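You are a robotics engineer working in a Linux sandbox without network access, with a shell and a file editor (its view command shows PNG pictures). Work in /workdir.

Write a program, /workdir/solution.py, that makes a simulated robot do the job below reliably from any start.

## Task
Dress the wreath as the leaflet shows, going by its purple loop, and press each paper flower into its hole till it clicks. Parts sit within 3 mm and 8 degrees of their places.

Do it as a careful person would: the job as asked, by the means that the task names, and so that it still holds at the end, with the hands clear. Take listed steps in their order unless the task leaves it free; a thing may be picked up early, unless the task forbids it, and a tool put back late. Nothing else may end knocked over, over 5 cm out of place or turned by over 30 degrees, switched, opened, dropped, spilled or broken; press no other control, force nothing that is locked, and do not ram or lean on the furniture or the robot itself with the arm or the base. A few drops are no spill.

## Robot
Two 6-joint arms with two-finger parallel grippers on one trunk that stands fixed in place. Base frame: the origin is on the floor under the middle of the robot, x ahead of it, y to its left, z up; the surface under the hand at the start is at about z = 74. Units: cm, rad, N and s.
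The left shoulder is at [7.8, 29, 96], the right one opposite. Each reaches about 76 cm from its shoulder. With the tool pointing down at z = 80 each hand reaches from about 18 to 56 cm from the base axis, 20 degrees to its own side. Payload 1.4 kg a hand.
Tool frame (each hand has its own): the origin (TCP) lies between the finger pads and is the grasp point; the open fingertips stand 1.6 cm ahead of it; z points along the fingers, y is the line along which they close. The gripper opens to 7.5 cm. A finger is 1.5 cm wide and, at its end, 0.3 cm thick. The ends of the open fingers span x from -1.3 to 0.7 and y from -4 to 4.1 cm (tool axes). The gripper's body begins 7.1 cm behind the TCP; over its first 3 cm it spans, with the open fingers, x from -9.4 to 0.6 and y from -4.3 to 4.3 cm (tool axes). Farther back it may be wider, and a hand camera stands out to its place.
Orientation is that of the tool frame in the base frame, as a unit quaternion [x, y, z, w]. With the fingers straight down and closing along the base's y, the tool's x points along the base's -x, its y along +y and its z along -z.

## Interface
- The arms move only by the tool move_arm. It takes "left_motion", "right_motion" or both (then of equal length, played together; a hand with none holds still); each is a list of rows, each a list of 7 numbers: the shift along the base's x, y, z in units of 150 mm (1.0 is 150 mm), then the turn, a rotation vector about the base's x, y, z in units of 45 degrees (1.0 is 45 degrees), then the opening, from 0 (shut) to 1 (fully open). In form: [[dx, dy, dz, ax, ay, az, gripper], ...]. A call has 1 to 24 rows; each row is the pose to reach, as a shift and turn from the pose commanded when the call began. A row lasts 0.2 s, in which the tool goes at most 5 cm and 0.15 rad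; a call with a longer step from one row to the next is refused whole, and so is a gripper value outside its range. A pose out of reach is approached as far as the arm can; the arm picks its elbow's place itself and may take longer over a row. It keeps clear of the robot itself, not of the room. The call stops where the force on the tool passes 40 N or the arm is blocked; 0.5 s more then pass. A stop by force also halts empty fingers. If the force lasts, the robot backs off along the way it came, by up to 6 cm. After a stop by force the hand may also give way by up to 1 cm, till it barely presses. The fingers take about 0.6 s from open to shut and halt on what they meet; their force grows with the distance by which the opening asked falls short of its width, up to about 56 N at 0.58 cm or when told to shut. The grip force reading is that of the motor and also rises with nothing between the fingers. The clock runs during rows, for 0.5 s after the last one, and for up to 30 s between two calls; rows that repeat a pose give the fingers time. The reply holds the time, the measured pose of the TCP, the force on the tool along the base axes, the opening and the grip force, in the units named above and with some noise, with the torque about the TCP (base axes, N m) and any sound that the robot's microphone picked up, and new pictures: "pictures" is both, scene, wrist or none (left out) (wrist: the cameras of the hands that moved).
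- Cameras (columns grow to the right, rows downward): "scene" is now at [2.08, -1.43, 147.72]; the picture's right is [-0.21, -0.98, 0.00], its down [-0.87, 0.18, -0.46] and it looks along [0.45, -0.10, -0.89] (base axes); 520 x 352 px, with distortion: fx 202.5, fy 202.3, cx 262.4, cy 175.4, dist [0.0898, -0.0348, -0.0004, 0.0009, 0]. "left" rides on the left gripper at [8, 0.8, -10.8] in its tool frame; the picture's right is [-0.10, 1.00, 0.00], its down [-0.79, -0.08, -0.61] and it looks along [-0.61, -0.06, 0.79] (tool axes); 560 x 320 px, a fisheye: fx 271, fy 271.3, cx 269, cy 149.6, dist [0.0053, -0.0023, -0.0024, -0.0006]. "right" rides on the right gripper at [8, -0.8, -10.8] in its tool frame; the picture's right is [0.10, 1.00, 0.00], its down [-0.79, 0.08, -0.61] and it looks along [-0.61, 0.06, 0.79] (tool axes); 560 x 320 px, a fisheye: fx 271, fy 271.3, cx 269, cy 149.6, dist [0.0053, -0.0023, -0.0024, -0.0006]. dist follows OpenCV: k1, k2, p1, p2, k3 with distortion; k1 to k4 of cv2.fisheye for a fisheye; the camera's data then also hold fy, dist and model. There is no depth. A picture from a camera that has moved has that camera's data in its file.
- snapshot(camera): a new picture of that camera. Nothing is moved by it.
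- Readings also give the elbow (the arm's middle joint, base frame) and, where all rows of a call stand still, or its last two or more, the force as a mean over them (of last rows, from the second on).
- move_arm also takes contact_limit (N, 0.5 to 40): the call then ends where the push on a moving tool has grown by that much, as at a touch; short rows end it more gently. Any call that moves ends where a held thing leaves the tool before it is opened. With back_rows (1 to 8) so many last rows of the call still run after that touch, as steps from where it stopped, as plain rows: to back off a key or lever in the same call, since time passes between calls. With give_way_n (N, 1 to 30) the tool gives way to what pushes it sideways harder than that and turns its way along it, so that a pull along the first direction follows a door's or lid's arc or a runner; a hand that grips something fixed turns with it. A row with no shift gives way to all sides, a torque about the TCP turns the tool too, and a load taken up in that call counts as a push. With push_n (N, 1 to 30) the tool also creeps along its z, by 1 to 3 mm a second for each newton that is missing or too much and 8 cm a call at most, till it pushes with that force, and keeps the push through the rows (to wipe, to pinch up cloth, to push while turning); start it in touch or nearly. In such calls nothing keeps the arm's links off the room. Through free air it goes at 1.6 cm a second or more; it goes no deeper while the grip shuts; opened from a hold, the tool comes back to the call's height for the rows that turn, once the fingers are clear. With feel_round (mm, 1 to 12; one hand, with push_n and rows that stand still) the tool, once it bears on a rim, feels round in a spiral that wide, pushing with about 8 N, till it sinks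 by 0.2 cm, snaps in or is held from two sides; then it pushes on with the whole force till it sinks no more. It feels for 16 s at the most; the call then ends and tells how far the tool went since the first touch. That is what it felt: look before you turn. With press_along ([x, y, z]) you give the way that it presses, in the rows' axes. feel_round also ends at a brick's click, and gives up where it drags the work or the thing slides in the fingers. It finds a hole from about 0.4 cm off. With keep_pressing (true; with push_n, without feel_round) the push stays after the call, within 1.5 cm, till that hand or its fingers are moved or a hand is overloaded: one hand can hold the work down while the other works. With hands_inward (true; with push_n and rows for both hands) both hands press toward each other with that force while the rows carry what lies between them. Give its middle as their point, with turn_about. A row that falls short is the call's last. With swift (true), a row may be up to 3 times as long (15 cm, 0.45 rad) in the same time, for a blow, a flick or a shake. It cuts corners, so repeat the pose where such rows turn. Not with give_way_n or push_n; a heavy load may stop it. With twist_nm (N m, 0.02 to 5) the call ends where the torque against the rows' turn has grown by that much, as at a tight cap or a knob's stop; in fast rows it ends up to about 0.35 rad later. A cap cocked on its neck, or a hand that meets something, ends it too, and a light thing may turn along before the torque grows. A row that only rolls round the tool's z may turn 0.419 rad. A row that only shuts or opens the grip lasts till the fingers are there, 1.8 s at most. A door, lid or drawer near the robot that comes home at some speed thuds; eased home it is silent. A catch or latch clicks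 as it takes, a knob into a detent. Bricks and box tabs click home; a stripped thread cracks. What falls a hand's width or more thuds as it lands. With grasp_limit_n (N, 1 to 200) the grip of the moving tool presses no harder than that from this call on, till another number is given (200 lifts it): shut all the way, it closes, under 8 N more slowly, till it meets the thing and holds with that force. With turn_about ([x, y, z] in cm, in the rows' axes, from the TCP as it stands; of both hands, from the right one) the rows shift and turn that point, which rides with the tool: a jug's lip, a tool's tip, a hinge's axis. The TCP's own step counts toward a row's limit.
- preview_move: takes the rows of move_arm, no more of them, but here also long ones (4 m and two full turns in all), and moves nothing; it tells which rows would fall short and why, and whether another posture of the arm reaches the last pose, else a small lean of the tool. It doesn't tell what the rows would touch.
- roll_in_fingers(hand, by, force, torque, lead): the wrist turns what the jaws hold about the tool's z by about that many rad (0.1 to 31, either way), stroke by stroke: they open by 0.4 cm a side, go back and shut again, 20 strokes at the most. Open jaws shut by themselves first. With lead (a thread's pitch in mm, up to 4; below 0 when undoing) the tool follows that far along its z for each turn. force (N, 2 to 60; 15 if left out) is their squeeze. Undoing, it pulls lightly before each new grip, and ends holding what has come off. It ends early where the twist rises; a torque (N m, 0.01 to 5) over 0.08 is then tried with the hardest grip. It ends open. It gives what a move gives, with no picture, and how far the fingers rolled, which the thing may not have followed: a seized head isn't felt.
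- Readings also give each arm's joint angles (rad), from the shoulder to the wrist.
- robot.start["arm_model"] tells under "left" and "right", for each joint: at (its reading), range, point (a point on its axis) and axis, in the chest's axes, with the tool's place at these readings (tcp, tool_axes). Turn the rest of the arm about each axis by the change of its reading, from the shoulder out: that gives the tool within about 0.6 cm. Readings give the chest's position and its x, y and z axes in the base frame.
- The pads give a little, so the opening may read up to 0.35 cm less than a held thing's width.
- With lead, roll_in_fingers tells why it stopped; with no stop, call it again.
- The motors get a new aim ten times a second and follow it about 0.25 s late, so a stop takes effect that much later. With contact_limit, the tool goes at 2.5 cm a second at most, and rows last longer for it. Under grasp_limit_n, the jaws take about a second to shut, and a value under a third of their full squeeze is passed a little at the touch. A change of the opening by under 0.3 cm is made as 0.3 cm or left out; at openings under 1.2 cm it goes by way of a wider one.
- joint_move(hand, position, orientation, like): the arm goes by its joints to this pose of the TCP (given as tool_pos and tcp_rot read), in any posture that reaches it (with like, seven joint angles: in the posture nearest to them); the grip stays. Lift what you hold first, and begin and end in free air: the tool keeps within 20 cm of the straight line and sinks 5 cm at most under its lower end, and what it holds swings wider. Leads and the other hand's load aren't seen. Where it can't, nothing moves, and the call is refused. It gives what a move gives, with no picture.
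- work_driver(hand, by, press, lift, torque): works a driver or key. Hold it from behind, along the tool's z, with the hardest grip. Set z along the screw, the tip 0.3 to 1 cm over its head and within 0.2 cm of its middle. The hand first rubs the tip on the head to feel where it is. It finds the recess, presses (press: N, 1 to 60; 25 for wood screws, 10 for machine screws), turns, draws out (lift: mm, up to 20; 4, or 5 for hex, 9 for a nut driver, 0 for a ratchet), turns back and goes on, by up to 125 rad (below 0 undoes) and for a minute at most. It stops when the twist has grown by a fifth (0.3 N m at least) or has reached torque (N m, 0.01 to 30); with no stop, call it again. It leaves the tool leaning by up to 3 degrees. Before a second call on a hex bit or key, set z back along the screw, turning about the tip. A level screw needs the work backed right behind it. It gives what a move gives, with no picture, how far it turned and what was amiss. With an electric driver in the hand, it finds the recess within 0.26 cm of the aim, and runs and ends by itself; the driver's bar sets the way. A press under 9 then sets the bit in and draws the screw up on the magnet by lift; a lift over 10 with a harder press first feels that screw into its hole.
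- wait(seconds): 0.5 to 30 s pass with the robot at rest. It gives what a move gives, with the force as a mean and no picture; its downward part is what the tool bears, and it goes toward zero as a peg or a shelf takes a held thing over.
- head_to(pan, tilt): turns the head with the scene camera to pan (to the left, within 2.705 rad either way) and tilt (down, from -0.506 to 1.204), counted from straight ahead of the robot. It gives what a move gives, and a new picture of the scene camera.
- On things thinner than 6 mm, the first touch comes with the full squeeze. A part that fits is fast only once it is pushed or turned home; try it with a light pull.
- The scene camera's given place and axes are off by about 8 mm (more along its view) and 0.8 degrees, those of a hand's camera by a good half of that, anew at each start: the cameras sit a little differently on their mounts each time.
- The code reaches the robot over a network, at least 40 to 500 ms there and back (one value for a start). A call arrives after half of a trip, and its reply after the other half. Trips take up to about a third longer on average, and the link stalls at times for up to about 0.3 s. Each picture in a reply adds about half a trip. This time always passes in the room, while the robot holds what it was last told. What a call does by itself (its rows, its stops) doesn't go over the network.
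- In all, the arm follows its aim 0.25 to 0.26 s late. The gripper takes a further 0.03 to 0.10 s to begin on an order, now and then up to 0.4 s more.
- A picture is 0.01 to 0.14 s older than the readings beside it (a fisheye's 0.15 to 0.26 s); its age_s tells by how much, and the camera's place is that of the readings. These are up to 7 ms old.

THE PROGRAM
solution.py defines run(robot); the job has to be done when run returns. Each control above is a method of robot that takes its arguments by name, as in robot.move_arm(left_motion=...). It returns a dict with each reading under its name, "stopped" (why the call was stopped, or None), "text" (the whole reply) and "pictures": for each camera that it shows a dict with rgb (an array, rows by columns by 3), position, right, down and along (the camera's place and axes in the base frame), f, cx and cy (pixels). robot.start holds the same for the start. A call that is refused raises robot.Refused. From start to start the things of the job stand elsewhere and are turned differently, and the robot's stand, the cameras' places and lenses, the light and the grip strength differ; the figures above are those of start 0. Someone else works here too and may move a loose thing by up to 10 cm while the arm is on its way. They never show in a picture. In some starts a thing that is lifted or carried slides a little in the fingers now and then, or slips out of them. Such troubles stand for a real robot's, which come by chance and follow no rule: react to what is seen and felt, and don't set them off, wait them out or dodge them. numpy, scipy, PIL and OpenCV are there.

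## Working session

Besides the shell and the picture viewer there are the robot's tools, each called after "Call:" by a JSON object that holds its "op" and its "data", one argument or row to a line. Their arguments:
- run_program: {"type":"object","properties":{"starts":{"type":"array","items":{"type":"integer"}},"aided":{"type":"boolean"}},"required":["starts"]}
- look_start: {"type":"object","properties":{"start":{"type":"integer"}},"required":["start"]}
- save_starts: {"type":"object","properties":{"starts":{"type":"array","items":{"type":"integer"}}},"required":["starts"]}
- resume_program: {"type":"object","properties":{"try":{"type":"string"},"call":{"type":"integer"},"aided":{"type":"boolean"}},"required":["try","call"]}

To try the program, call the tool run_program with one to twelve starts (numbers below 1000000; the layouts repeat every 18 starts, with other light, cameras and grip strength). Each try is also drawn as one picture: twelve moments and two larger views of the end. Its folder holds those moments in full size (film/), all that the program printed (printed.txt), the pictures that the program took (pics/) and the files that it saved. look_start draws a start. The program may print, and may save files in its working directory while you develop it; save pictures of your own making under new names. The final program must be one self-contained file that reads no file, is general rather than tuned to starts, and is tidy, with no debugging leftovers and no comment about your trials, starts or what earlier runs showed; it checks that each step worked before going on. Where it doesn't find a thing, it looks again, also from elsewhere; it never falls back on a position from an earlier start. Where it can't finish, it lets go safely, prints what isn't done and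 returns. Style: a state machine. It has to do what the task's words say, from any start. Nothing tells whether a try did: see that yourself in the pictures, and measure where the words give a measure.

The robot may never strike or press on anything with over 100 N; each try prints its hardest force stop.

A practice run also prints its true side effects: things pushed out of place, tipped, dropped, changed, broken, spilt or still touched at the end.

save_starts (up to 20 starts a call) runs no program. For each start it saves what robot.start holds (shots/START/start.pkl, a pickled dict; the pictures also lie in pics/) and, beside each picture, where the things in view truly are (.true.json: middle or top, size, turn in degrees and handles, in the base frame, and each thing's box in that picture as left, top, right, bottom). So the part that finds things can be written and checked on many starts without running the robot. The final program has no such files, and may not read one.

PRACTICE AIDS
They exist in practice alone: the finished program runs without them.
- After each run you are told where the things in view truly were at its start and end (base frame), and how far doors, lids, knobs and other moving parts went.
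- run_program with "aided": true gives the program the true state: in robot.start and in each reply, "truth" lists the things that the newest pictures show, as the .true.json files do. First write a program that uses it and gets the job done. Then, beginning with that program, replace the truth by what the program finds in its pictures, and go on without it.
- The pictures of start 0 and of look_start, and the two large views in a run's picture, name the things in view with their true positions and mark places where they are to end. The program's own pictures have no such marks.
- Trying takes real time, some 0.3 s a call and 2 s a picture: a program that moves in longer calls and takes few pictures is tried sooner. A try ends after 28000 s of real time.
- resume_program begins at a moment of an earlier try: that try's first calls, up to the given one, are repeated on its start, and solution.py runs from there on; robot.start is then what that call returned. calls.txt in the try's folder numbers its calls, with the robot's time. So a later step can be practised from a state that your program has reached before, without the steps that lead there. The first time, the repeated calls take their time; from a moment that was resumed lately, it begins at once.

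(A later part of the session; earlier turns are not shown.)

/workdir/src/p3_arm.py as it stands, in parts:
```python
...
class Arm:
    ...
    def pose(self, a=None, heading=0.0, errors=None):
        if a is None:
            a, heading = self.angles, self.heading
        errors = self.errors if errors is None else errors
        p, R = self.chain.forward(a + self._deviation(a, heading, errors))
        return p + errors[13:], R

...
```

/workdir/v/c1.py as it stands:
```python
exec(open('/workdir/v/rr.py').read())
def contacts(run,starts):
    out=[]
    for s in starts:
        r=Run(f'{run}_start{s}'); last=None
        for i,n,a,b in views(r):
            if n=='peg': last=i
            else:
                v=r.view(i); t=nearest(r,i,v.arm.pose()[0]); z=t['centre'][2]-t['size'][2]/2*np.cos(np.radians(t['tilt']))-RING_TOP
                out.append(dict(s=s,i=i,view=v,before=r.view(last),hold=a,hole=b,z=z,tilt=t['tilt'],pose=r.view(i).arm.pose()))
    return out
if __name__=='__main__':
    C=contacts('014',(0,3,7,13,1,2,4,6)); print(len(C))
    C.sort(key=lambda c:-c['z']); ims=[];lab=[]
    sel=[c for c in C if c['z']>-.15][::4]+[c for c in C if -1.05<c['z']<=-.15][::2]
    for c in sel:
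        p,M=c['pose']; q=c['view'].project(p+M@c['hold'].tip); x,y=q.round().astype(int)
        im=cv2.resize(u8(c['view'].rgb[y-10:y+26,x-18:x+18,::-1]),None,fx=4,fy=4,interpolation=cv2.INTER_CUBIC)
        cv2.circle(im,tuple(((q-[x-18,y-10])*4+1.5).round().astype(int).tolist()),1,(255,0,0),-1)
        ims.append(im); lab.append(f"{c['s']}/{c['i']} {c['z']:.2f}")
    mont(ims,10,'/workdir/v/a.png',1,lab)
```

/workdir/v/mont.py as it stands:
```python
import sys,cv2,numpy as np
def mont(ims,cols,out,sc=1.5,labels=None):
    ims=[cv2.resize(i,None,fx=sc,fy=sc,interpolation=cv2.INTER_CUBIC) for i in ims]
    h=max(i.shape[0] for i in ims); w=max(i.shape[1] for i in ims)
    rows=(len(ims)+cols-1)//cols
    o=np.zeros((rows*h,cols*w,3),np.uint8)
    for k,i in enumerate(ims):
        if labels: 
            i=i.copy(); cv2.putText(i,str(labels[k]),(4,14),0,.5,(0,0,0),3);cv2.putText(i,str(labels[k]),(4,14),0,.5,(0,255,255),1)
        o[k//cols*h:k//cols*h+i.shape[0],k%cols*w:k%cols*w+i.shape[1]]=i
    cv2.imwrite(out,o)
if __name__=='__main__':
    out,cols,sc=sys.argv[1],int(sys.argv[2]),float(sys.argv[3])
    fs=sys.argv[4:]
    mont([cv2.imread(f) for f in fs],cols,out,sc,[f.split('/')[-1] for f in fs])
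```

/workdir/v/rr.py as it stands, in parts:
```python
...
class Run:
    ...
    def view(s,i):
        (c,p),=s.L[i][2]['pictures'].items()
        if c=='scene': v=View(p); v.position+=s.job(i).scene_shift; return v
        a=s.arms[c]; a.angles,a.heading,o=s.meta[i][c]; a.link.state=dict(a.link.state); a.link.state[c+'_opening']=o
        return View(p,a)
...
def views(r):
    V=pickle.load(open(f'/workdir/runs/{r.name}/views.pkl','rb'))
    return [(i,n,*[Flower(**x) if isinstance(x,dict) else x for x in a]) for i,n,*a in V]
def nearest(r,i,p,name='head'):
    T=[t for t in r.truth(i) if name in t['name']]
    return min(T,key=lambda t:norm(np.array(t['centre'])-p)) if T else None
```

```bash
cd /workdir; cat dev/watch.py dev/log.py dev/exp.py dev/e10.py dev/mk.sh; cat v/rr.py v/sum.py v/show.py v/n.sh v/calls.py
```

```text
import io, copy, zlib
class _Pick(pickle.Pickler):
    def persistent_id(s, o):
        if isinstance(o, Logged): return 'robot'
        if isinstance(o, type) and o.__name__ in ('Job', 'Link', 'Arm', 'Chain', 'World', 'Flower', 'Glimpse', 'Grasp', 'Kind', 'View'): return o.__name__
def freeze(job):
    b = io.BytesIO(); st = job.link.state; job.link.state = {k: v for k, v in st.items() if k != 'pictures'}
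    _Pick(b).dump(job); job.link.state = st
    return zlib.compress(b.getvalue(), 1)
def thaw(data, R):
    class U(pickle.Unpickler):
        def persistent_load(s, n): return R if n == 'robot' else globals()[n]
    return U(io.BytesIO(zlib.decompress(data))).load()
def hook(owner, name):
    def deco(f):
        old = owner[name] if isinstance(owner, dict) else getattr(owner, name)
        new = lambda *a, **k: f(old, *a, **k)
        new.__name__ = name
        if isinstance(owner, dict): owner[name] = new
        else: setattr(owner, name, new)
    return deco
deg = lambda x: int(round(float(np.degrees(x))))
def fl(f):
    return f'{f.colour} {f.waist.round(1)} ' + ('?' if f.axis is None else f't{deg(np.arccos(np.clip(f.axis[2], -1, 1)))} az{deg(bearing(f.axis))}') + f' tries {f.tries}'
def hd(h): return f'waist {h.waist.round(2)} slant {deg(slant_of(h.axis))} skew {deg(np.arcsin(h.axis[1]))} tip {h.tip.round(2)}'
def tr(R, p):
    t = near(R, p)
    return 'truth none' if not t else f"truth {t['name'][:5]} {t['centre']} t{t['tilt']}"
def watch(R):
    R.views = []
    G = globals()
    @hook(Job, 'locate')
    def _(old, s):
        ok = old(s); f = s.flower
        c = f.waist if f.axis is None else f.tip + f.kind.height / 2 * f.axis
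        R.note('   locate', ok, len(s.glimpses), fl(f), 'centre', c.round(1), tr(R, c)); return ok
    @hook(G, 'fit_flower')
    def _(old, *a):
        r = old(*a); R.note('   fit t', deg(np.arccos(r[1][2])), r[0], 'slip', r[2], 'like', float(r[3])); return r
    @hook(G, 'plan_grasp')
    def _(old, w, arm, f, *a, **k):
        g = old(w, arm, f, *a, **k); ax = f.axis @ g.R; c, r = balls(arm, arm.solve(g.p, g.R), g.p, g.R, g.opening); gap = w.distance(c) - r
        R.note('   grasp', arm.side, 'cost', float(g.cost), 'head/lean/side', [deg(x) for x in g.numbers[:3]], g.numbers[3:], 'slant', deg(slant_of(ax)), 'skew', deg(np.arcsin(ax[1])), 'gap', float(gap.min()), gap.argmin()); return g
    @hook(G, 'plan_lay_down')
    def _(old, w, arm, h, *a):
        r = old(w, arm, h, *a); R.note('   lay', float(r[0]), r[1] + r[2] @ h.waist, 'tilt', deg(np.arccos((r[2] @ h.axis)[2])), 'az', deg(bearing(r[2] @ h.axis))); return r
    @hook(G, 'see_hold')
    def _(old, v, h):
        r = old(v, h); n = r[0] if isinstance(r, tuple) else r; p, M = v.arm.pose(); c = p + M @ (n.tip + n.kind.height / 2 * n.axis)
        R.note('   hold', hd(h), '->', hd(n), 'o', v.arm.opening, 'tilt', deg(np.arccos((M @ n.axis)[2])), c.round(1), tr(R, c)); return r
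    @hook(G, 'locate_peg')
    def _(old, v, tip, axis, *a):
        r = old(v, tip, axis, *a); R.peg = (r[0] - landmarks(v, tip, axis)).ravel().round(1), round(float(r[1]), 2); return r
    @hook(G, 'see_peg')
    def _(old, v, h, **k):
        r = old(v, h, **k); R.views.append((len(R.log) - 1, 'peg', h.moved(np.zeros(6)), r and r.moved(np.zeros(6))))
        if not k or not r: p, M = v.arm.pose(); R.note('   peg', *R.peg, r and hd(r), r and f'tilt {deg(np.arccos((M @ r.axis)[2]))}', tr(R, p)[-4:])
        return r
    @hook(G, 'see_contact')
    def _(old, v, h, hole):
        r = old(v, h, hole); p, M = v.arm.pose(); F = rot(2, bearing(hole - v.position)); R.views.append((len(R.log) - 1, 'contact', h.moved(np.zeros(6)), hole)); t = near(R, p)
        R.note('   contact', 'IN' if r[2] else 'out', 'spot', np.array(r[:2]), 'believed', (p + M @ h.tip - hole) @ F, 'level', float(hole[2] - RING_TOP), 'true z', t and round(t['centre'][2] - t['size'][2] / 2 - RING_TOP, 2), tr(R, p)[-4:]); return r
    @hook(Job, 'threaded')
    def _(old, s):
        r = old(s); p, M = s.arm.pose(); t = near(R, p)
        R.note('   threaded', bool(r), s.tip() - s.mouth, 'tilt', deg(np.arccos((M @ s.hold.axis)[2])), hd(s.hold), 'true z', t and round(t['centre'][2] - t['size'][2] / 2 - RING_TOP, 2), tr(R, p)[-4:]); return r
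    @hook(Arm, 'reach')
    def _(old, s, p, M):
        out = []; f = s.follow
        def follow(*a, **k): r = f(*a, **k); out.append((p - s.pose()[0]) @ M); return r
        s.follow = follow; r = old(s, p, M); del s.follow; R.note('   reach', *out); return r
    @hook(Arm, 'press')
    def _(old, s, point, forces, **k):
        r = old(s, point, forces, **k); f = norm(np.array(forces)).max()
        if f:
            F = s.reading('wrist_force'); s.look(); p, M = s.pose(); t = near(R, p)
            R.note('   pressed', float(f), 'lever', (s.jacobian(point)[2, 3:]).round(1), 'o', s.opening, 'true z', t and round(t['centre'][2] - t['size'][2] / 2 - RING_TOP, 2), tr(R, p)[-4:])
        return r
    @hook(G, 'fit_arm')
    def _(old, arm, sights, *a):
        r = old(arm, sights, *a); R.note('   calib', arm.side, len(sights), r[0], float(r[1]), np.degrees(arm.errors[:6]), arm.errors[6:9], arm.errors[13:]); return r
    @hook(World, 'note_eyelets')
    def _(old, s, v, k):
        b = s.ring; r = old(s, v, k); W = near(R, np.zeros(3), 'leafy')
        R.note('   eyelets', None if r is None else r - s.holes[k], 'ring', s.ring, 'moved', s.ring - b, 'true', W and true_ring(W)); return r
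    @hook(Arm, 'land')
    def _(old, s, *a, **k):
        n = len(R.log); r = old(s, *a, **k); 
        if len(R.log) - n > 5: R.note('   land', len(R.log) - n, (r[3:5] * 1000).round(1))
        return r
    @hook(Link, 'call')
    def _(old, s, control, **k):
        r = old(s, control, **k); e = extra(r) if 'clock' in r else []
        if e or r.get('stopped'): R.note('   !!', control, r.get('stopped') or '', e)
        return r
def drive(R, job, state, until=None):
    R.frozen = []; t0 = time.process_time()
    try:
        for _ in range(600):
            name = state.__name__; R.frozen.append((len(R.log) - 1, name, freeze(job)))
            R.note(name.upper(), 'clock', job.link.state['clock'], job.arm.side, fl(job.flower) if job.flower else '', 'hole', job.hole, 'cpu', round(time.process_time() - t0))
            state = state(); w = job.world
            if name == 'prepare': R.note('   pattern', w.pattern == "yellow pink white red blue yellow white pink yellow red pink yellow white blue red".split(), 'ring', w.ring, 'shift', job.scene_shift, 'boxes', w.boxes)
            if name == 'survey':
                R.note('   seated', len(w.seated), 'missing', w.missing(), 'ring', w.ring, 'boards', np.array(w.boards).ravel())
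                T = [t for t in R.truth if 'head' in t['name']]; W = near(R, np.zeros(3), 'leafy')
                if W:
                    H = hole_places(true_ring(W))
                    for f in w.flowers:
                        if norm((np.array(near(R, f.waist)['centre']) - f.waist)[:2]) > 3: R.note('   ghost', fl(f))
                    for k in w.seated:
                        t = near(R, H[k])
                        if norm((np.array(t['centre']) - H[k])[:2]) > .35 or t['tilt'] > 6 or abs(t['centre'][2] - t['size'][2] / 2 - RING_TOP + PEG) > .2: R.note('   BAD SEAT', k, H[k], t)
            if state is None or (until and until(job, name)): break
        job.finish()
    except Exception: R.note(traceback.format_exc()); print(traceback.format_exc())
    finally:
        R.note('END seated', len(job.world.seated), 'clock', job.link.state['clock']); R.save(); pickle.dump([(i, n, *[x.__dict__ if isinstance(x, Flower) else x for x in a]) for i, n, *a in R.views], open('views.pkl', 'wb')); pickle.dump(R.frozen, open('frozen.pkl', 'wb'))
def resume(R, run, call):
    i, name, data = [f for f in pickle.load(open(f'/workdir/runs/{run}/frozen.pkl', 'rb')) if f[0] == call][0]
    job = thaw(data, R); return job, getattr(job, name)


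# ---------------------------------------------------------------- DEV
import pickle, traceback, time
np.set_printoptions(suppress=True, linewidth=220, precision=2)
class Logged:
    def __init__(s, robot):
        s._r = robot; s.start = robot.start; s.Refused = robot.Refused; s.log = [('start', {}, robot.start)]; s.notes = []
        s.truth = robot.start.get('truth', [])
    def __getattr__(s, name):
        f = getattr(s._r, name)
        def call(**k):
            try: r = f(**k)
            except s.Refused as e:
                s.note('REFUSED', name, e); raise
            s.log.append((name, k, r))
            if r.get('truth'): s.truth = r['truth']
            return r
        return call
    def note(s, *a):
        s.notes.append(f'{len(s.log)-1}: ' + ' '.join(str(np.round(x, 2)) if isinstance(x, (float, np.ndarray)) else str(x) for x in a))
    def save(s):
        pickle.dump(s.log, open('log.pkl', 'wb')); open('notes.txt', 'w').write('\n'.join(s.notes) + '\n')
def extra(r):
    return [l for l in r['text'].split('\n') if l and not l.startswith(('left_', 'right_', 'chest', 'head pan', 'clock', 'pictures', 'stops so far', 'stopped in', 'left joints allow', 'right joints allow'))]
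def true_ring(W):
    a = np.radians(W['yaw'] + 90); return np.array([W['centre'][0] - .9 * np.cos(a), W['centre'][1] - .9 * np.sin(a), a])
def calibrate_truth(link, R, side):
    arm = link.arms[side]
    W = [t for t in R.start['truth'] if 'leafy' in t['name']][0]; ring = true_ring(W)
    c = np.r_[ring[:2], RING_TOP]; rng = np.random.default_rng(0); n = 3000
    Rt = stance(bearing(c - arm.chain.base) + rng.uniform(-1.5, 1.5, n), rng.uniform(-.4, .7, n)) @ rot(2, rng.uniform(-.7, .7, n))
    look = unit(arm.mount[1] @ [0, -.25, 1]); p = c - apply(Rt, arm.mount[0] + look * rng.uniform(22, 36, n)[:, None])
    a = arm.solve(p, Rt); cam = p + Rt @ arm.mount[0]
    ok = (arm.chain.room(a) > .15) & (p[:, 2] > 87) & (cam[:, 2] > 88) & (p[:, 0] < ring[0] + 8) & ((Rt @ look)[:, 2] < -.6) & (cam[:, 0] > 18)
    a = a[ok]; ch = [a[np.argmin(norm(a - a.mean(0)))]]
    for _ in range(6): ch.append(a[np.argmax(norm((a[:, None] - np.array(ch)) * [2, 2, 2, 1, 1, .7]).min(1))])
    ch.sort(key=lambda a: a[5]); sights = []; views = []
    for a in ch:
        hop(arm, a, rest=4); v = arm.look(); views.append(v); m = number_eyelets(v, ring[2])
        if m: sights.append((v, *m))
    got, q = fit_arm(arm, sights, find_fingertips(views))
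    ring = true_ring(near(R, c, 'leafy'))
    arm.errors[13:15] += ring[:2] - got[:2]
    R.note('calib', side, len(sights), 'q', float(q), 'ring off', (got - ring) * [1, 1, 57.3], np.degrees(arm.errors[:6]), arm.errors[6:9], arm.errors[13:])
    R.note('ERRORS', side, arm.errors.tolist())
    return ring
def hop(arm, a, rest=0):
    for lift in (0, .15, .3, .45):
        mid = (arm.angles + a) / 2 - [0, lift, lift / 2, -1.5 * lift, 0, 0]
        p, M = arm.chain.forward(np.vstack([np.linspace(arm.angles, mid, 9), np.linspace(mid, a, 9)]))
        z = np.minimum(p[:, 2], (p + M @ arm.mount[0])[:, 2])
        if z.min() > min(85, z[0] - .3, z[-1] - .3): break
    if lift: arm.go(mid)
    return arm.go(a, rest)
def park(link, side):
    arm = link.arms[side]; hop(arm, np.array([1.25 * arm.sense, -.1, 1.5, 1.5, 0, 0]))
def state(link, R, side, tag=''):
    arm = link.arms[side]; p, M = arm.pose(); r = link.state
    R.note(tag, 'p', p, 'lean', float(np.degrees(np.arccos(-M[2, 2]))), 'lag', ((arm.angles - arm.command) * 1000).round().astype(int), 'F', r[side + '_wrist_force'], 'o', r[side + '_opening'], r[side + '_gripper_force'], r['stopped'] or '', extra(r) or '')
def near(R, p, name='head'):
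    T = [t for t in R.truth if name in t['name']]
    if not T: return None
    return min(T, key=lambda t: norm(np.array(t['centre']) - p))
def tell(R, p):
    t = near(R, p); W = near(R, p, 'leafy')
    if t: R.note('   truth', t['name'][:5], t['centre'], 'tilt', t['tilt'], 'foot', t['foot_top_z'][0], 'wreath', W and W['centre'][:2], W and W['yaw'])
    return t
def restore(R, run, call):
    "link as it was after that call of an earlier try"
    L = pickle.load(open(f'/workdir/runs/{run}/log.pkl', 'rb')); now = R.start; R.start = L[0][2]; link = Link(R); R.start = now
    cmd = {s: link.arms[s].chain.forward(link.arms[s].angles) for s in SIDES}
    for name, k, r in L[1:call + 1]:
        if 'clock' in r:
            link.state = r
            for a in link.arms.values(): a.update()
        if name == 'joint_move': cmd[k['hand']] = np.array(k['position']), Rotation.from_quat(k['orientation']).as_matrix()
        for s in SIDES:
            if s + '_motion' in k:
                m = np.array(k[s + '_motion'][-1]); cmd[s] = cmd[s][0] + 15 * m[:3], turn(m[3:6] * np.pi / 4) @ cmd[s][1]; link.arms[s].grip = m[6]
    for s in SIDES: link.arms[s].command = link.arms[s].chain.inverse(*cmd[s])
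    for l in open(f'/workdir/runs/{run}/notes.txt'):
        if 'ERRORS' in l: link.arms[l.split()[2]].errors = np.array(eval(l[l.index('['):]))
    R.note('restored', list(now.keys())[-6:], link.state['clock'], now.get('clock'))
    return link
def run(robot):
    R = Logged(robot); watch(R); job = Job(R)
    drive(R, job, job.prepare, lambda j, n: n == 'survey' and j.link.state['clock'] > 600)
#!/bin/bash
cd /workdir; cat src/p*.py dev/log.py dev/exp.py dev/watch.py "$@" > solution.py; python3 -m py_compile solution.py
exec(open('/workdir/v/load.py').read())
for f in ('log','exp','watch'): exec(open(f'/workdir/dev/{f}.py').read())
class Run:
    def __init__(s,name):
        s.name=name; d='/workdir/runs/'+name; s.frozen=pickle.load(open(d+'/frozen.pkl','rb')); j=s.job(10**6); s.L=[]; s.meta={}
        s.arms=j.link.arms
        for i,n,k,r,link in replay(d):
            s.L.append((n,k,r)); s.meta[i]={sd:(a.angles.copy(),a.heading.copy(),a.opening) for sd,a in link.arms.items()}
    def job(s,i): return thaw([f for f in s.frozen if f[0]<=i][-1][2],None)
    def view(s,i):
        (c,p),=s.L[i][2]['pictures'].items()
        if c=='scene': v=View(p); v.position+=s.job(i).scene_shift; return v
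        a=s.arms[c]; a.angles,a.heading,o=s.meta[i][c]; a.link.state=dict(a.link.state); a.link.state[c+'_opening']=o
        return View(p,a)
    def truth(s,i): return s.L[i][2].get('truth',[])
def u8(x): return np.clip(x,0,255).astype(np.uint8)
def views(r):
    V=pickle.load(open(f'/workdir/runs/{r.name}/views.pkl','rb'))
    return [(i,n,*[Flower(**x) if isinstance(x,dict) else x for x in a]) for i,n,*a in V]
def nearest(r,i,p,name='head'):
    T=[t for t in r.truth(i) if name in t['name']]
    return min(T,key=lambda t:norm(np.array(t['centre'])-p)) if T else None
# compact story of a run: python3 v/sum.py 014_start1 [from to]
import sys,re
for name in sys.argv[1].split(','):
    a,b=(int(sys.argv[2]),int(sys.argv[3])) if len(sys.argv)>3 else (0,99999); out=''
    for l in open(f'/workdir/runs/{name}/notes.txt'):
        m=re.match(r'(\d+): +(.*)',l)
        if not m:
            if 'Error' in l or 'File' in l: out+='\n'+l.strip()
            continue
        i,t=int(m[1]),re.sub(' +',' ',m[2]); w=t.split()
        if not a<=i<=b: continue
        k=w[0]
        if k=='INSPECT': out+=f'\n{i} I {w[3][0]} {w[4]}'
        elif k=='SWEEP': out+=f'\n{i} SWEEP'
        elif k=='locate':
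            if w[1]=='False': out+=' NOFIT'
            elif w[2]=='2': out+=' '+re.search(r' t\d+',t)[0].strip()+'/'+w[-1]+'@'+','.join(str(round(float(x))) for x in re.search(r'\[([^]]*)\]',t)[1].split()[:2])
        elif k=='TAKE': out+=f' T{g}'
        elif k=='grasp': g=w[1][0]+w[3] if 'g' not in dir() or last!='grasp' or float(w[3])<float(g[1:]) else g
        elif k=='CARRY': out+=' C'
        elif k=='hold': out+='('+','.join(re.findall(r'(?:slant|skew) (-?\d+)',t)[-2:])+')'
        elif k=='THREAD': out+=f' TH{w[-3]}'
        elif k=='contact': out+=' '+('+' if w[1]=='IN' else '-')+re.search(r'true z (\S+)',t)[1]
        elif k=='threaded': out+=' ok' if w[1]=='True' else ' NOT'
        elif k=='pressed': out+=f' P{w[1][:2]}:'+re.search(r'true z (\S+)',t)[1]+w[-1]
        elif k=='LAY_DOWN': out+=' LAY'
        elif k=='FIND_WREATH': out+=' FINDW'
        elif k=='!!': out+=' !'+('snap' if 'snap' in t else 'body' if "robot's body" in t else 'blocked' if 'blocked' in t else 'FORCE' if 'passed its limit' in t else 'LEFT' if 'left the tool' in t else t[3:90])
        elif k=='seated' and t.split('boards')[1].count('.')!=6: out+=f' boards{t.split("boards")[1].count(".")//3}'
        elif k in('ghost','BAD','REFUSED'): out+=' '+t[:50]
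        elif k=='END': out+='\n'+t
        elif k=='pattern' and w[1]!='True': out+=' WRONG PATTERN'
        last=k
    print('==',name,out)
# python3 v/show.py cols size run:idx[:x,y,z] ...   crops round a base-frame point (default: the job's flower), with the believed flower drawn
exec(open('/workdir/v/rr.py').read())
cols,size=int(sys.argv[1]),int(sys.argv[2]); ims=[];lab=[];RS={}
for a in sys.argv[3:]:
    name,idx,*pt=a.split(':'); r=RS.setdefault(name,None) or Run(name); RS[name]=r
    for i in map(int,idx.split(',')):
        while not r.L[i][2].get('pictures'): i+=1
        v=r.view(i); j=thaw(([f for f in r.frozen if f[0]>=i] or r.frozen[-1:])[0][2],None); f=j.flower
        hold=r.job(i).hold
        if hold and v.arm:
            V=[x for x in views(r) if x[0]==i]; h=(V[-1][3] or V[-1][2] if V[-1][1]=='peg' else V[-1][2]) if V else j.hold or hold
            p,M=v.arm.pose(); f=Flower(h.colour,p+M@h.waist,M@h.axis); c=f.tip+f.axis*(1 if size<100 else 2)
        else: c=f.waist
        if pt: c=np.array(eval(pt[0]),float)
        x,y=v.project(c).round().astype(int)-size//2; z=1500//cols/size
        im=cv2.warpAffine(u8(v.rgb[...,::-1]*1.15),np.array([[z,0,-x*z+(z-1)/2],[0,z,-y*z+(z-1)/2]]),(int(size*z),)*2,flags=cv2.INTER_CUBIC)
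        if f.axis is not None and not pt:
            for prof in (f.kind.bloom,PEG_PROFILE,COLLAR_PROFILE):
                q=((v.project(lathe(prof,f.tip,f.axis))-[x,y])*z+(z-1)/2).astype(np.int32); cv2.polylines(im,[cv2.convexHull(q)],True,(255,255,0),1)
        ims.append(im); lab.append(f'{name[9:]}/{i}')
mont(ims,cols,'/workdir/v/a.png',1,lab)
#!/bin/bash
# v/n.sh run from to [grep]
awk -F: -v a=$2 -v b=$3 '($1+0>=a && $1+0<=b && $1 ~ /^[0-9]+$/) || $1 !~ /^[0-9]+$/' /workdir/runs/$1/notes.txt | grep -E "${4:-.}" | sed -E 's/ +/ /g; s/\[ /[/g; s/ \]/]/g; s/ cpu [0-9]+//; s/head.lean.side/hls/; s/the commanded pose is now the measured one//; s/hand out of reach, approached as far as the arm can//' | cut -c1-${W:-190}
# python3 v/calls.py run a b [run a b ...]
exec(open('/workdir/v/rr.py').read())
A=sys.argv[1:]
for name,a,b in zip(A[::3],map(int,A[1::3]),map(int,A[2::3])):
    r=Run(name); print('==',name)
    for i in range(a,b+1):
        n,k,rep=r.L[i]; sd=next((s for s in SIDES if s+'_motion' in k),k.get('hand') or k.get('camera'))
        if sd not in SIDES: print(i,n,sd); continue
        ang,h,o=r.meta[i][sd]; p,M=r.arms[sd].pose(ang,h); m=k.get(sd+'_motion')
        print(i,n[:5],sd[0],len(m) if m else '', 'g%.2f'%m[-1][6] if m else '','p',p.round(1),'lean',deg(np.arccos(-M[2,2])),'o',o,rep.get(sd+'_gripper_force'),'F',rep.get(sd+'_wrist_force'),'ang',np.degrees(ang).round().astype(int),(rep.get('stopped') or '')[:60])
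```

```bash
cd /workdir; python3 v/sum.py 016_start0,016_start10,016_start11,016_start8,016_start9
```

```text
== 016_start0 
44 I r white t63/t63@19,-42 Tr11.06 !body C(-80,2) LAY
62 I r white t63/t64@29,-43 Tr0.46 C(32,2)(35,-1) TH2 +-0.45 +-1.05 ok !snap P21:-1.45t0
94 I r red t63/t63@24,-54 Tr1.35 C(35,-1)(37,-4) TH3 LAY
120 I r yellow t0/t0@20,9 Tr2.99 C(41,18)(33,18) TH0 +-0.1 +-0.5 ok P21:-0.8t1 P26:-0.9t1 P31:-0.9t1 ok !snap P21:-1.4t1
167 I r blue t0/t0@52,-47 Tr0.38 C(33,1)(32,2) TH4 +-0.5 +-1.0 ok !snap P21:-1.4t2
202 I l red t101/t102@21,22 Tr10.86 C(-126,-11) LAY
219 I r red t63/t64@27,4 Tr2.87 C(38,18)(36,16) TH3 +-0.65 ok !snap P21:-1.45t0
250 I l red t101/t103@21,21 Tr10.88 C(-127,-9) LAY
268 I l red t63/t64@30,17 Tl0.8 C(31,3)(35,-1) TH14 --0.35 --0.05 --0.05 --0.05 --0.05 --0.05 --0.05 --0.05 --0.05 --0.05 LAY
END seated 4 clock 770.6
== 016_start10 
44 I r red t63/t63@39,-44 Tr2.56 C(32,24)(32,22) TH3 +-0.35 +-0.75 ok !snap P21:-1.45t0
82 I r yellow t0/t0@41,-25 Tr0.88 C(34,0)(30,2) TH0 +-0.3 +-0.9 ok !snap P21:-1.4t2
115 I l white t63/t63@46,36 Tl3.33 C(33,9)(37,10) TH12 +-0.35 +-0.95 ok !snap P21:-1.45t3
150 I r white t63/t63@31,-24 Tr1.1 C(31,2)(32,-1) TH2 +-0.75 ok !snap P21:-1.45t1
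180 I l red t63/t63@31,42 Tl1.93 C(39,-16)(39,-17) TH14 --0.05 --0.05 --0.05 --0.05 --0.05 --0.05 --0.05 --0.05 --0.05 LAY
282 I l red t63/t63@65,20 Tl2.82
299 I l blue t0/t0@72,30 Tl2.61
END seated 4 clock 602.9
== 016_start11 
43 I l red t63/t63@28,27 Tr6.53 C(-65,10) LAY
60 I l red t63/t64@38,35 Tl0.58 C(41,4)(40,0) TH14 +-0.65 ok !snap P21:-1.45t1
91 I l pink t0/t0@41,29 Tl0.52 C(32,-2)(33,-3) TH10 +-0.5 +-1.1 ok !snap P21:-1.4t1
121 I l yellow t0/t0@56,45 Tl0.82 C(39,-1)(40,-3) TH0 +-0.3 +-0.3 --0.0 --0.0 --0.1 LAY
201 I l blue t56/t56@35,46 Tl1.65 C(33,12)(39,7) TH13 +-0.6 ok !snap P21:-1.4t0
235 I r white t63/t63@43,-13 Tr3.58 C(38,5)(41,1) TH2 +-0.95 ok !snap P21:-1.45t0
266 I l yellow t0/t0@68,30 Tl0.8 C(45,6)(44,6) TH8 LAY
294 I l yellow NOFIT
298 I l yellow t52/t0@70,39 Tl5.54 NOFIT
END seated 4 clock 617.0
== 016_start8 
44 I l yellow t0/t0@31,47 Tl0.57 C(34,-3)(35,-5) TH11 +-0.3 +-0.9 ok !snap P21:-1.4t1
76 I r pink t0/t0@33,-16 Tr0.31 C(32,3)(33,-2) TH1 +-0.8 ok !snap P21:-1.4t1
107 I l red t101/t101@43,39 Tl7.37 C(82,-5) LAY
125 I l red t63/t64@42,42 Tl0.68 C(34,3)(34,-1) TH14 +-0.65 ok !snap P21:-1.45t1
154 I l yellow t0/t0@58,26 Tl0.84 C(33,5)(32,5) TH8 --0.6 --0.0 --0.7 --0.1 --0.7 --0.0 --0.7 LAY
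231 I r white t63/t63@30,-26 Tr1.5 C(34,3)(36,0) TH2 --0.05 +-0.35 +-0.85 ok !snap P21:-1.45t1
END seated 4 clock 616.7
== 016_start9 
44 I r red t63/t63@30,-42 Tr1.43 C(30,-11)(32,-15) TH3 +-0.35 +-0.85 ok !snap P21:-1.45t1
76 I r white t63/t63@33,-35 Tr2.02 C(29,-10)(29,-12) TH2 --0.15 --0.15 +-0.25 +-0.25 +-0.25 +-0.25 +-0.75 ok !snap P21:-1.45t2
138 I r white t63/t64@48,-33 Tr8.92 C(-60,-4) LAY
156 I r white t63/t57@47,-36 Tr0.43 C(26,-1)(26,0) TH12 +-0.25 +-0.75 ok !snap P21:-1.45t1
189 I r blue t0/t0@55,-38 Tr0.29 C(32,1)(38,0) TH4 +-0.7 ok !snap P21:-1.4t1
230 I r yellow t19/t0@46,-54 Tr0.63 C(43,2)(40,0) TH0 +-0.0 +-0.0 --0.0 +-0.3 +-0.7 ok !snap P21:-1.4t3
290 I r pink t0/t0@36,-54 Tr1.11 C(31,1)(33,0) TH1 --0.4 --0.2 -0.0 --0.1 -0.0 -0.0 -0.0 LAY
END seated 5 clock 696.1
```

```bash
cd /workdir; python3 v/sum.py 016_start12,016_start5,016_start14,016_start13,016_start15,016_start16,016_start17
```

```text
== 016_start12 
43 I r pink t0/t0@26,-39 Tr0.37 C(32,-1)(32,-2) TH1 +-0.6 +-1.0 ok !snap P21:-1.4t1
77 I r yellow t0/t0@49,-18 Tr0.71
91 I l red t180/t180@41,41 Tl11.78 C(137,2) LAY
109 I l red t63/t64@41,42 Tl0.61 C(39,3)(39,1) TH14 +-0.75 ok !snap P21:-1.45t0
138 I r yellow t180/t180@57,-12 Tr12.0 C(147,-11) LAY
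156 I r yellow t114/t113@52,-24 Tr7.09 C(78,-1) LAY
174 I r yellow t52/t52@52,-25 Tr0.94 C(31,1)(32,1) TH5 +-0.4 +-0.9 ok !snap P21:-1.4t2
208 I l yellow t20/t0@45,22 Tl0.57 C(32,-1)(17,4) C(15,5)(12,3) TH11 --0.0 +-0.8 --1.3 --0.0 +-0.8 --1.1 --0.0 +-0.3 +-0.8 ok P21:-1.3t1 P26:-1.3t1 P31:-1.3t1 ok !snap P21:-1.4t0
302 I r blue t0/t0@25,-18 Tl0.35 C(29,3)(33,-1) TH4 +-0.3 +-0.8 ok !snap P21:-1.4t0
END seated 5 clock 652.8
== 016_start5 
44 I r red t101/t101@26,-28 Tr8.09 C(-104,3) LAY
62 I r red t63/t64@35,-31 Tr0.71 C(33,4)(36,4) TH3 +-0.65 ok !snap P21:-1.45t0
94 I r yellow t52/t0@46,-47 Tr2.7 C(-59,-4) LAY
113 I r yellow t180/t180@41,-52 Tr11.5 C(147,2) LAY
131 I r yellow t114/t113@41,-53 Tr7.83 C(97,3) LAY
149 I r yellow t52/t52@43,-54 Tr0.91 C(30,0)(31,-2) TH0 +-0.3 +-0.9 ok !snap P21:-1.4t1
181 I r pink t0/t0@28,-44 Tr0.51 C(29,2)(29,6) TH1 +-0.2 +-0.3 +-0.2 +-0.3 -0.0 +-0.4 +-0.9 ok !snap P21:-1.4t2
245 I l blue t56/t56@48,16 Tl0.48 C(32,2)(32,2) TH13 +-0.5 +-0.8 ok !snap P21:-1.4t0
END seated 4 clock 601.1
== 016_start14 
44 I r red t180/t180@20,-35 Tr15.73 !FORCE
57 I r red t180/t180@20,-35 Tr18.03 !body !body REFUSED joint_move it found no way there; nothing  !joint_move refused: it found no way there; nothing moved [] !body REFUSED joint_move it found no way there; nothing  !joint_move refused: it found no way there; nothing moved []
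74 I r yellow NOFIT ghost yellow [ 26.8 -19.2 76.8] ? tries 0
78 I r yellow t52/t0@27,-19 Tr0.81 C(34,1)(34,-1) TH0 --1.9 --1.9 --1.9 --1.9 --1.9 LAY ghost yellow [42.3 -4.4 76. ] t52 az138 tries 1.75
176 I r pink t56/t6@20,-45 Tr3.86 !body !body ghost yellow [42.3 -4.4 76. ] t52 az138 tries 1.75
189 I r pink t56/t6@20,-45 Tr6.15 !body !body ghost yellow [42.3 -4.4 76. ] t52 az138 tries 1.75
203 I l blue t0/t0@50,36 Tl0.31 C(32,4)(33,5) TH13 +-1.9 ok !snap P21:-1.9t0 ghost yellow [42.3 -4.4 76. ] t52 az138 tries 1.75 BAD SEAT 13 [49.33 2.88 75.9 ] {'name': 'chrysanth
237 I r pink t56/t56@30,-43 Tr1.01 C(34,-3)(34,-4) TH1 +-1.9 +-1.9 --1.9 +-1.9 +-1.9 ok !snap P21:-1.9t0 ghost yellow [42.3 -4.4 76. ] t52 az138 tries 1.75 BAD SEAT 1 [49.55 -9.81 75.9 ] {'name': 'hydrangea BAD SEAT 13 [49.33 2.88 75.9 ] {'name': 'chrysanth
END seated 2 clock 603.5
== 016_start13 
45 SWEEP
49 I l yellow t114/t114@25,20 Tl8.74 C(90,-10) LAY
67 I l yellow t52/t52@29,28 Tl0.88 C(34,2)(34,2) TH11 +-0.0 +-0.5 ok !snap P21:-1.4t1 ghost red [18. -7.5 76.8] ? tries 0
97 I l red t63/t63@21,46 Tl0.73 C(30,0)(31,-4) TH14 +-0.55 ok !snap P21:-1.45t2 ghost red [18. -7.5 76.8] ? tries 0
128 I l yellow t0/t0@37,36 Tl1.56 C(32,-5)(31,1) TH0 +-0.3 +-0.7 ok !snap P21:-1.4t2 ghost red [18. -7.5 76.8] ? tries 0
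163 I l pink t0/t0@44,45 Tl0.39 C(31,-1)(35,0) TH10 -0.0 +-0.5 ok !body P21:-1.3t1 !body P26:-1.3t1 !body P31:-1.3t1 ok !body P21:-1.3t1 !body P26:-1.3t1 !body P31:-1.3t1 ok !body P21:-1.3t0 !body P26:-1.3t0 !body P31:-1.3t0 ghost red [18. -7.5 76.8] ? tries 0
232 I r pink t0/t0@35,18 Tr0.62 C(30,2)(23,2) TH1 -0.0 +0.0 +-0.3 --0.4 -0.0 +-0.6 +-1.0 ok !snap P21:-1.4t3 ghost red [18. -7.5 76.8] ? tries 0
300 I r white t101/t100@31,-13 Tr8.2 C(-71,-5) LAY
318 I r white t63/t64@33,-19 Tr0.61 C(32,2)(32,0) TH2 +-0.65 ok !snap P21:-1.45t0 ghost red [18. -7.5 76.8] ? tries 0
END seated 5 clock 664.2
== 016_start15 
44 I l red t63/t63@33,12 Tl1.23 C(36,-12)(37,-13) TH14 +-0.65 ok !snap P21:-1.45t1
83 I r yellow t0/t0@46,-27 Tr0.69 C(33,2)(31,-1) TH0 +-0.9 ok !snap P21:-1.4t1
114 I r pink t0/t0@29,-39 Tr0.37 C(32,7)(32,10) TH1 -0.0 +-0.1 +-1.0 ok !snap P21:-1.4t2
158 I r blue t0/t0@63,-50 Tr0.29 C(33,3)(33,4) TH4 +-0.6 +-1.1 ok !snap P21:-1.4t1
190 I l yellow t0/t0@38,32 Tl0.56 C(33,-2)(32,-2) TH11 +-0.7 ok !snap P21:-1.4t0
220 I l pink t0/t0@30,29 Tl0.35 C(31,-4)(30,-3) TH10 +-0.7 ok !snap P21:-1.4t0
249 I l white t63/t63@68,10 Tl2.62 ghost white [68.5 9.3 75.7] ? tries 1.25
265 I l white t63/t64@70,7 Tl10.08 C(99,-4) LAY
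285 I l blue t0/t0@66,25 Tl0.31 C(32,1)(33,-1) TH13 +-0.8 ok !snap P21:-1.4t0
END seated 7 clock 641.5
== 016_start16 
44 I r red t101/t101@41,-26 Tr6.64 C(-69,0) LAY
62 I r red t63/t64@39,-32 Tr0.63 C(30,3)(32,0) TH3 +-0.55 +-1.05 ok !snap P21:-1.45t2
97 I r yellow t0/t0@32,-52 Tr0.62 C(32,7)(33,5) TH0 +-0.0 +-0.3 --0.0 +-0.3 +-0.8 ok P21:-1.3t1 P26:-1.3t1 P31:-1.3t1 ok !snap P21:-1.4t1
160 I r blue t0/t0@64,-52 Tr0.48 C(35,1)(43,-2) TH4 +-0.7 ok !snap P21:-1.4t1
190 I l white t63/t63@57,12 Tl2.94 !LEFT
207 I l white t63/t64@58,11
213 I r white t63/t64@59,11 Tr5.34
229 I l red t63/t63@39,32 Tl2.96 C(31,17)(31,19) TH14 +-0.35 +-0.85 ok !snap P21:-1.45t1
267 I r pink t0/t0@51,-29 Tr0.67 C(30,0)(32,-4) TH1 +-1.3 ok !snap P21:-1.4t1
END seated 5 clock 655.7
== 016_start17 
44 I r red t63/t63@26,-33 Tr1.92 C(43,5)(44,6) TH3 +-0.25 +-0.75 ok P21:-1.35t0 !snap P26:-1.45t0
86 I r blue t32/t33@26,-42 Tr0.93 C(44,-5)(47,-5) TH4 -0.0 -0.0 -0.0 +-0.4 ok !body P21:-1.3t2 !body P26:-1.3t2 !body P31:-1.3t2 ok !body P21:-1.2t1 !body P26:-1.2t1 !body P31:-1.2t1 ok !body P21:-1.2t1 !body P26:-1.3t1 !body P31:-1.2t1
176 I r blue t0/t0@39,-23 Tr0.4 C(41,-3)(40,-3) TH4 +-0.6 ok !body P21:-1.2t2 !body P26:-1.2t2 !body P31:-1.3t2 ok !body P21:-1.2t2 !body P26:-1.2t1 !body P31:-1.2t1 ok !body P21:-1.3t0 !body P26:-1.3t0 !body P31:-1.3t0
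238 I r yellow t0/t0@24,12 Tl0.72 !move_arm ['heard: thud, thud, thud'] ghost yellow [23.8 11.5 77.2] ? tries 1.25
254 I r yellow NOFIT
260 SWEEP
296 SWEEP
END seated 1 clock 665.0
```

```bash
cd /workdir; W=150 v/n.sh 016_start0 280 345 'peg|contact|hold|land|!!'; echo; W=150 v/n.sh 016_start10 192 240 'peg|contact|hold|land|!!'; echo; W=150 v/n.sh 016_start8 165 215 'peg|contact|hold|land|!!'
```

```text
280: hold waist [0.07 0. 0.76] slant 32 skew 0 tip [1.98 0.02 3.81] -> waist [0.1 0.04 0.82] slant 31 skew 3 tip [1.95 -0.12 3.9] o 3.53 tilt 62 [30.9
283: hold waist [0.1 0.04 0.82] slant 31 skew 3 tip [1.95 -0.12 3.9] -> waist [0.07 -0.02 0.83] slant 35 skew -1 tip [2.12 0.04 3.79] o 3.53 tilt 5 [4
285: peg [-0.5 1. -0.5 0.] 0.72 waist [0.08 -0.03 0.83] slant 33 skew -1 tip [2.03 0. 3.86] tilt 2] t2
291: contact out spot [-1.16 0.04] believed [0.03 -0.06 -0.43] level -0.24 true z -0.35] t1
294: peg [0. 0.2 0. -0.5] 0.72 waist [0.1 -0.03 0.85] slant 32 skew 0 tip [2. 0. 3.91] tilt 1] t1
298: contact out spot [-0.29 0.27] believed [0.09 0.1 0.12] level -0.61 true z -0.05] t2
300: contact out spot [0.44 -0.22] believed [0.15 0.13 0.18] level -0.61 true z -0.05] t2
303: peg [0.2 -0. 0. 0.] 0.73 waist [0.11 -0.04 0.85] slant 32 skew -1 tip [1.99 0.02 3.91] tilt 1] t1
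309: contact out spot [1. -0.12] believed [0.24 0.07 0.43] level -0.93 true z -0.05] t1
312: peg [0.2 -0. 0. 0.] 0.75 waist [0.11 -0.04 0.85] slant 32 skew -1 tip [1.99 0.03 3.91] tilt 1] t1
319: land 7 [-1.7 -4.6]
323: contact out spot [-0.28 0.26] believed [0.15 0.04 0.1] level -0.54 true z -0.05] t2
325: contact out spot [0.29 -0.29] believed [0.19 0.06 0.11] level -0.54 true z -0.05] t2
328: peg [-0.2 0. 0. 0.] 0.74 waist [0.1 -0.04 0.85] slant 32 skew -1 tip [1.99 0.02 3.91] tilt 0] t2
339: land 7 [-5.1 1.3]
341: contact out spot [1.39 0.04] believed [0.31 0.13 0.38] level -0.89 true z -0.05] t1
344: peg [0. 0. 0. 0.] 0.72 waist [0.1 -0.04 0.85] slant 32 skew -1 tip [1.99 0.02 3.91] tilt 0] t1

193: hold waist [0.02 -0. 0.74] slant 38 skew -11 tip [2.19 0.69 3.53] -> waist [0.21 0.05 0.91] slant 39 skew -16 tip [2.4 1.05 3.59] o 3.62 tilt 66 
195: peg [0.4 0.3 0.5 -2.] 0.36 None None] t1
195: hold waist [0.21 0.05 0.91] slant 39 skew -16 tip [2.4 1.05 3.59] -> waist [0.13 0. 0.9] slant 39 skew -17 tip [2.32 1.07 3.55] o 3.62 tilt 1 [57
197: peg [-0.4 -1.5 0.5 -2.] 0.7 waist [0.2 0.05 0.93] slant 39 skew -16 tip [2.39 1.05 3.6] tilt 1] t2
204: contact out spot [-0.59 -0.25] believed [0.02 0. -0.18] level -0.24 true z -0.05] t3
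207: peg [0.9 -0.1 0.5 -0.5] 0.55 waist [0.22 0.05 0.94] slant 39 skew -17 tip [2.39 1.11 3.61] tilt 1] t2
217: contact out spot [-0.63 -0.18] believed [0.02 -0.13 -0.04] level -0.55 true z -0.05] t4
220: peg [-0.6 0.4 0. 0.] 0.66 waist [0.22 0.06 0.94] slant 38 skew -16 tip [2.35 1.07 3.66] tilt 1] t2
230: land 7 [-3.6 -0.8]
232: contact out spot [0.06 0.22] believed [-0.08 -0.06 0.33] level -0.86 true z -0.05] t3
234: contact out spot [1.05 -0.27] believed [0.24 -0.13 0.38] level -0.86 true z -0.05] t3
237: peg [-0.2 -1.9 0.5 -0.5] 0.68 waist [0.22 0.1 0.94] slant 41 skew -16 tip [2.52 1.07 3.54] tilt 4] t4

165: peg [-2.1 1.1 1.5 -1.5] 0.32 None None] t7
165: hold waist [0.04 0. 0.65] slant 32 skew 3 tip [1.7 -0.17 3.32] -> waist [0.04 0. 0.78] slant 33 skew 5 tip [1.73 -0.26 3.42] o 3.7 tilt 2 [58.2 2
167: hold waist [0.04 0. 0.78] slant 33 skew 5 tip [1.73 -0.26 3.42] -> waist [0.07 0.04 0.87] slant 32 skew 5 tip [1.74 -0.22 3.53] o 3.7 tilt 0 [38.
169: peg [0.4 0.3 0.5 -0.5] 0.55 waist [0.09 0.06 0.88] slant 31 skew 5 tip [1.7 -0.2 3.58] tilt 1] t4
176: contact out spot [-0.98 -0.06] believed [0.15 0.09 -0.55] level -0.23 true z -0.6] t5
179: peg [-0.2 0. 0. -0.5] 0.6 waist [0.11 0.06 0.89] slant 30 skew 5 tip [1.68 -0.21 3.6] tilt 1] t5
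183: contact out spot [0.63 -0.14] believed [0.28 0.04 0.26] level -0.61 true z -0.0] t5
186: peg [0.6 0.7 0.5 0.] 0.54 waist [0.11 0.07 0.9] slant 29 skew 5 tip [1.61 -0.18 3.65] tilt 2] t5
193: contact out spot [-1.21 -0.03] believed [0.12 0.07 -0.6] level -0.32 true z -0.7] t7
196: peg [-1.2 -1.8 0. -0.5] 0.64 waist [0.12 0.1 0.9] slant 32 skew 6 tip [1.78 -0.24 3.55] tilt 4] t6
201: contact out spot [1.22 -0.14] believed [0.56 0.05 0.32] level -0.71 true z -0.1 t10
204: peg [-0.4 -1.5 0. 0.5] 0.62 waist [0.09 0.1 0.88] slant 36 skew 6 tip [1.93 -0.24 3.41] tilt 4] t7
209: contact out spot [-1.21 -0.1] believed [-0.22 0.05 -0.62] level -0.31 true z -0.7] t9
212: peg [0.7 0.1 0. 0.5] 0.56 waist [0.07 0.08 0.87] slant 36 skew 5 tip [1.93 -0.2 3.4] tilt 1] t4
215: contact out spot [1.13 -0.06] believed [0.25 0.04 0.33] level -0.68 true z -0.0] t5
```

```bash
cd /workdir; python3 v/show.py 6 60 016_start0:285,291,298,300,309,323 016_start8:169,176,183,193,201,209 016_start10:197,204,217,232,234,237
```

```text
(no output)
```

View /workdir/v/a.png

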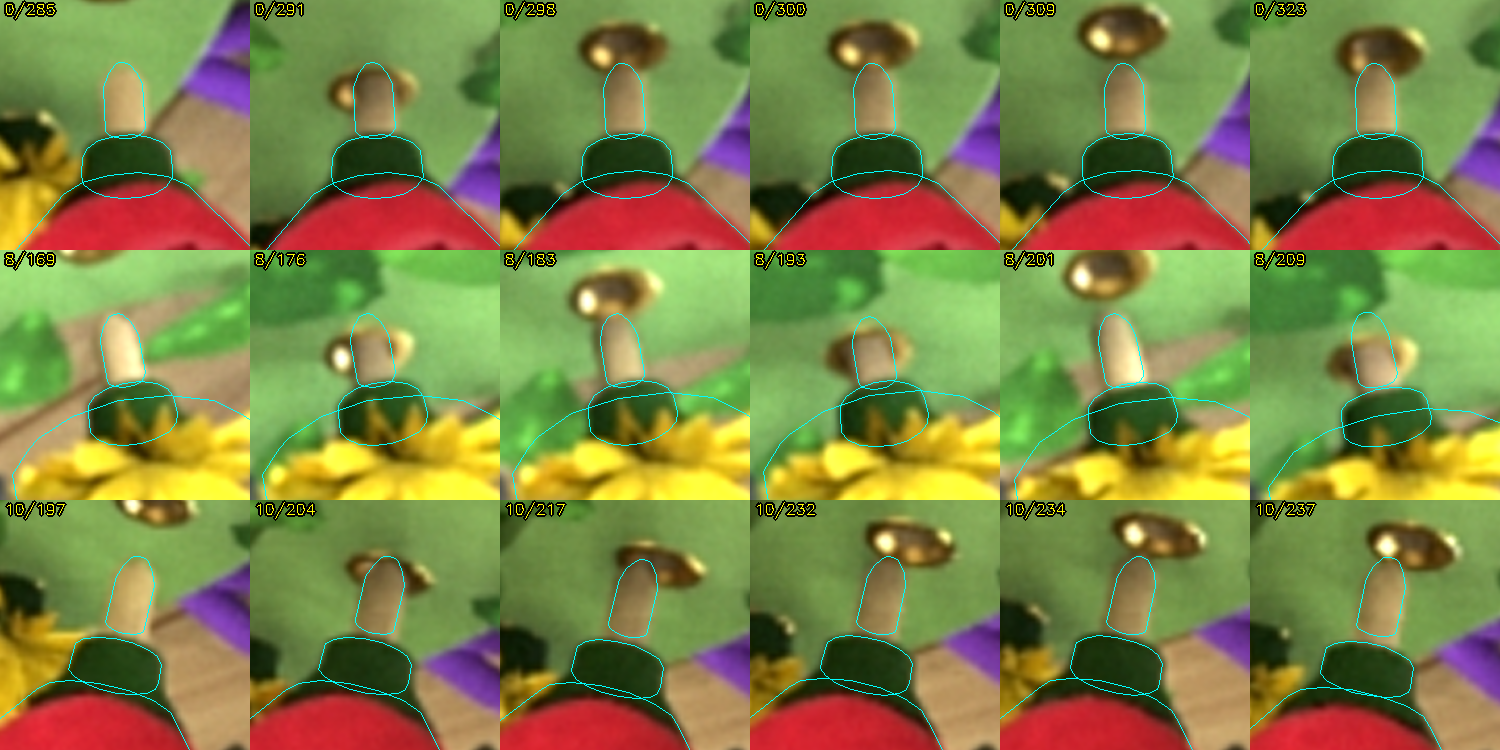

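```bash
cd /workdir; cat v/c3.py; cat v/load.py; ls runs | tr '\n' ' ' | cut -c1-1500
```

```text
exec(open('/workdir/v/c1.py').read().split("\nif __name")[0])
C=contacts('014',(0,3,7,13,1,2,4,6)); C.sort(key=lambda c:-c['z'])
class A:
    def __init__(s,p): s.p=p
    def pose(s): return s.p
rows=[]
for c in C:
    v=c['view']; v.clear; v.arm=A(c['pose']); p,M=c['pose']; h=c['hold']; hole=c['hole']
    a,b,hid=see_contact(v,h,hole); x=''
    if c['z']<-.7 or c['tilt']>10 or c['z']>.05:
        n=see_bloom(v,h); o=p+M@n.tip-hole; x=f" off{norm(o[:2]):.1f} {o[2]:.1f} t{deg(np.arccos((M@n.axis)[2]))}/{c['tilt']}"
    rows.append(f"{c['s']}/{c['i']} z{c['z']:.2f} s{a:.2f} {b:.2f} {'H' if hid else '-'}{x}")
print(' | '.join(rows))
import glob,pickle,sys,warnings
for f in sorted(glob.glob('/workdir/src/p*.py')): exec(compile(open(f).read(),f,'exec'))
np.set_printoptions(suppress=True,linewidth=220,precision=2)
sys.path.insert(0,'/workdir/v')
from mont import mont
class R0: pass
def replay(run):
    "yields (index,name,kwargs,reply,link)"
    L=pickle.load(open(run+'/log.pkl','rb')); r0=R0(); r0.start=L[0][2]; link=Link(r0)
    for i,e in enumerate(L):
        r=e[2]
        if 'clock' in r:
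            link.state=r
            for a in link.arms.values(): a.update()
        yield i,e[0],e[1],r,link
002_start1 003_start0 005_start3 005_start5 006_start12 006_start13 006_start3 006_start5 007_start12 008_start12 008_start7 009_start12 009_start5 010_start13 010_start3 011_start3 012_start3 013_start0 013_start13 013_start3 013_start7 014_start0 014_start1 014_start13 014_start2 014_start3 014_start4 014_start6 014_start7 015_start4 016_start0 016_start10 016_start11 016_start12 016_start13 016_start14 016_start15 016_start16 016_start17 016_start5 016_start8 016_start9 017_start10 018_start17 
```

```bash
cd /workdir; cat > v/d1.py <<'E'
exec(open('/workdir/v/rr.py').read())
out=[]
for name in sorted(n.split('/')[-1] for n in glob.glob('runs/01[46]_start*')):
    try: r=Run(name); V=views(r)
    except Exception as e: print(name,e); continue
    last=None
    for x in V:
        if x[1]=='peg': last=x[0]
        if x[1]!='contact': continue
        i,_,h,hole=x[:4]; v=r.view(i); pose=v.arm.pose(); t=nearest(r,i,pose[0]); v.clear
        d={k:v.__dict__[k] for k in('rgb','focal','centre','dist','fisheye','position','axes')}; d['rgb']=d['rgb'].astype(np.float16)
        out.append(dict(s=name[:3]+'/'+name[9:],i=i,last=last,view=d,pose=pose,hold=h.__dict__,hole=hole,z=t and t['centre'][2]-t['size'][2]/2-RING_TOP,tilt=t and t['tilt']))
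pickle.dump(out,open('v/contacts.pkl','wb')); print(len(out))
E
time python3 v/d1.py
```

```text
274
real	0m8.395s
user	0m6.198s
sys	0m2.153s
```

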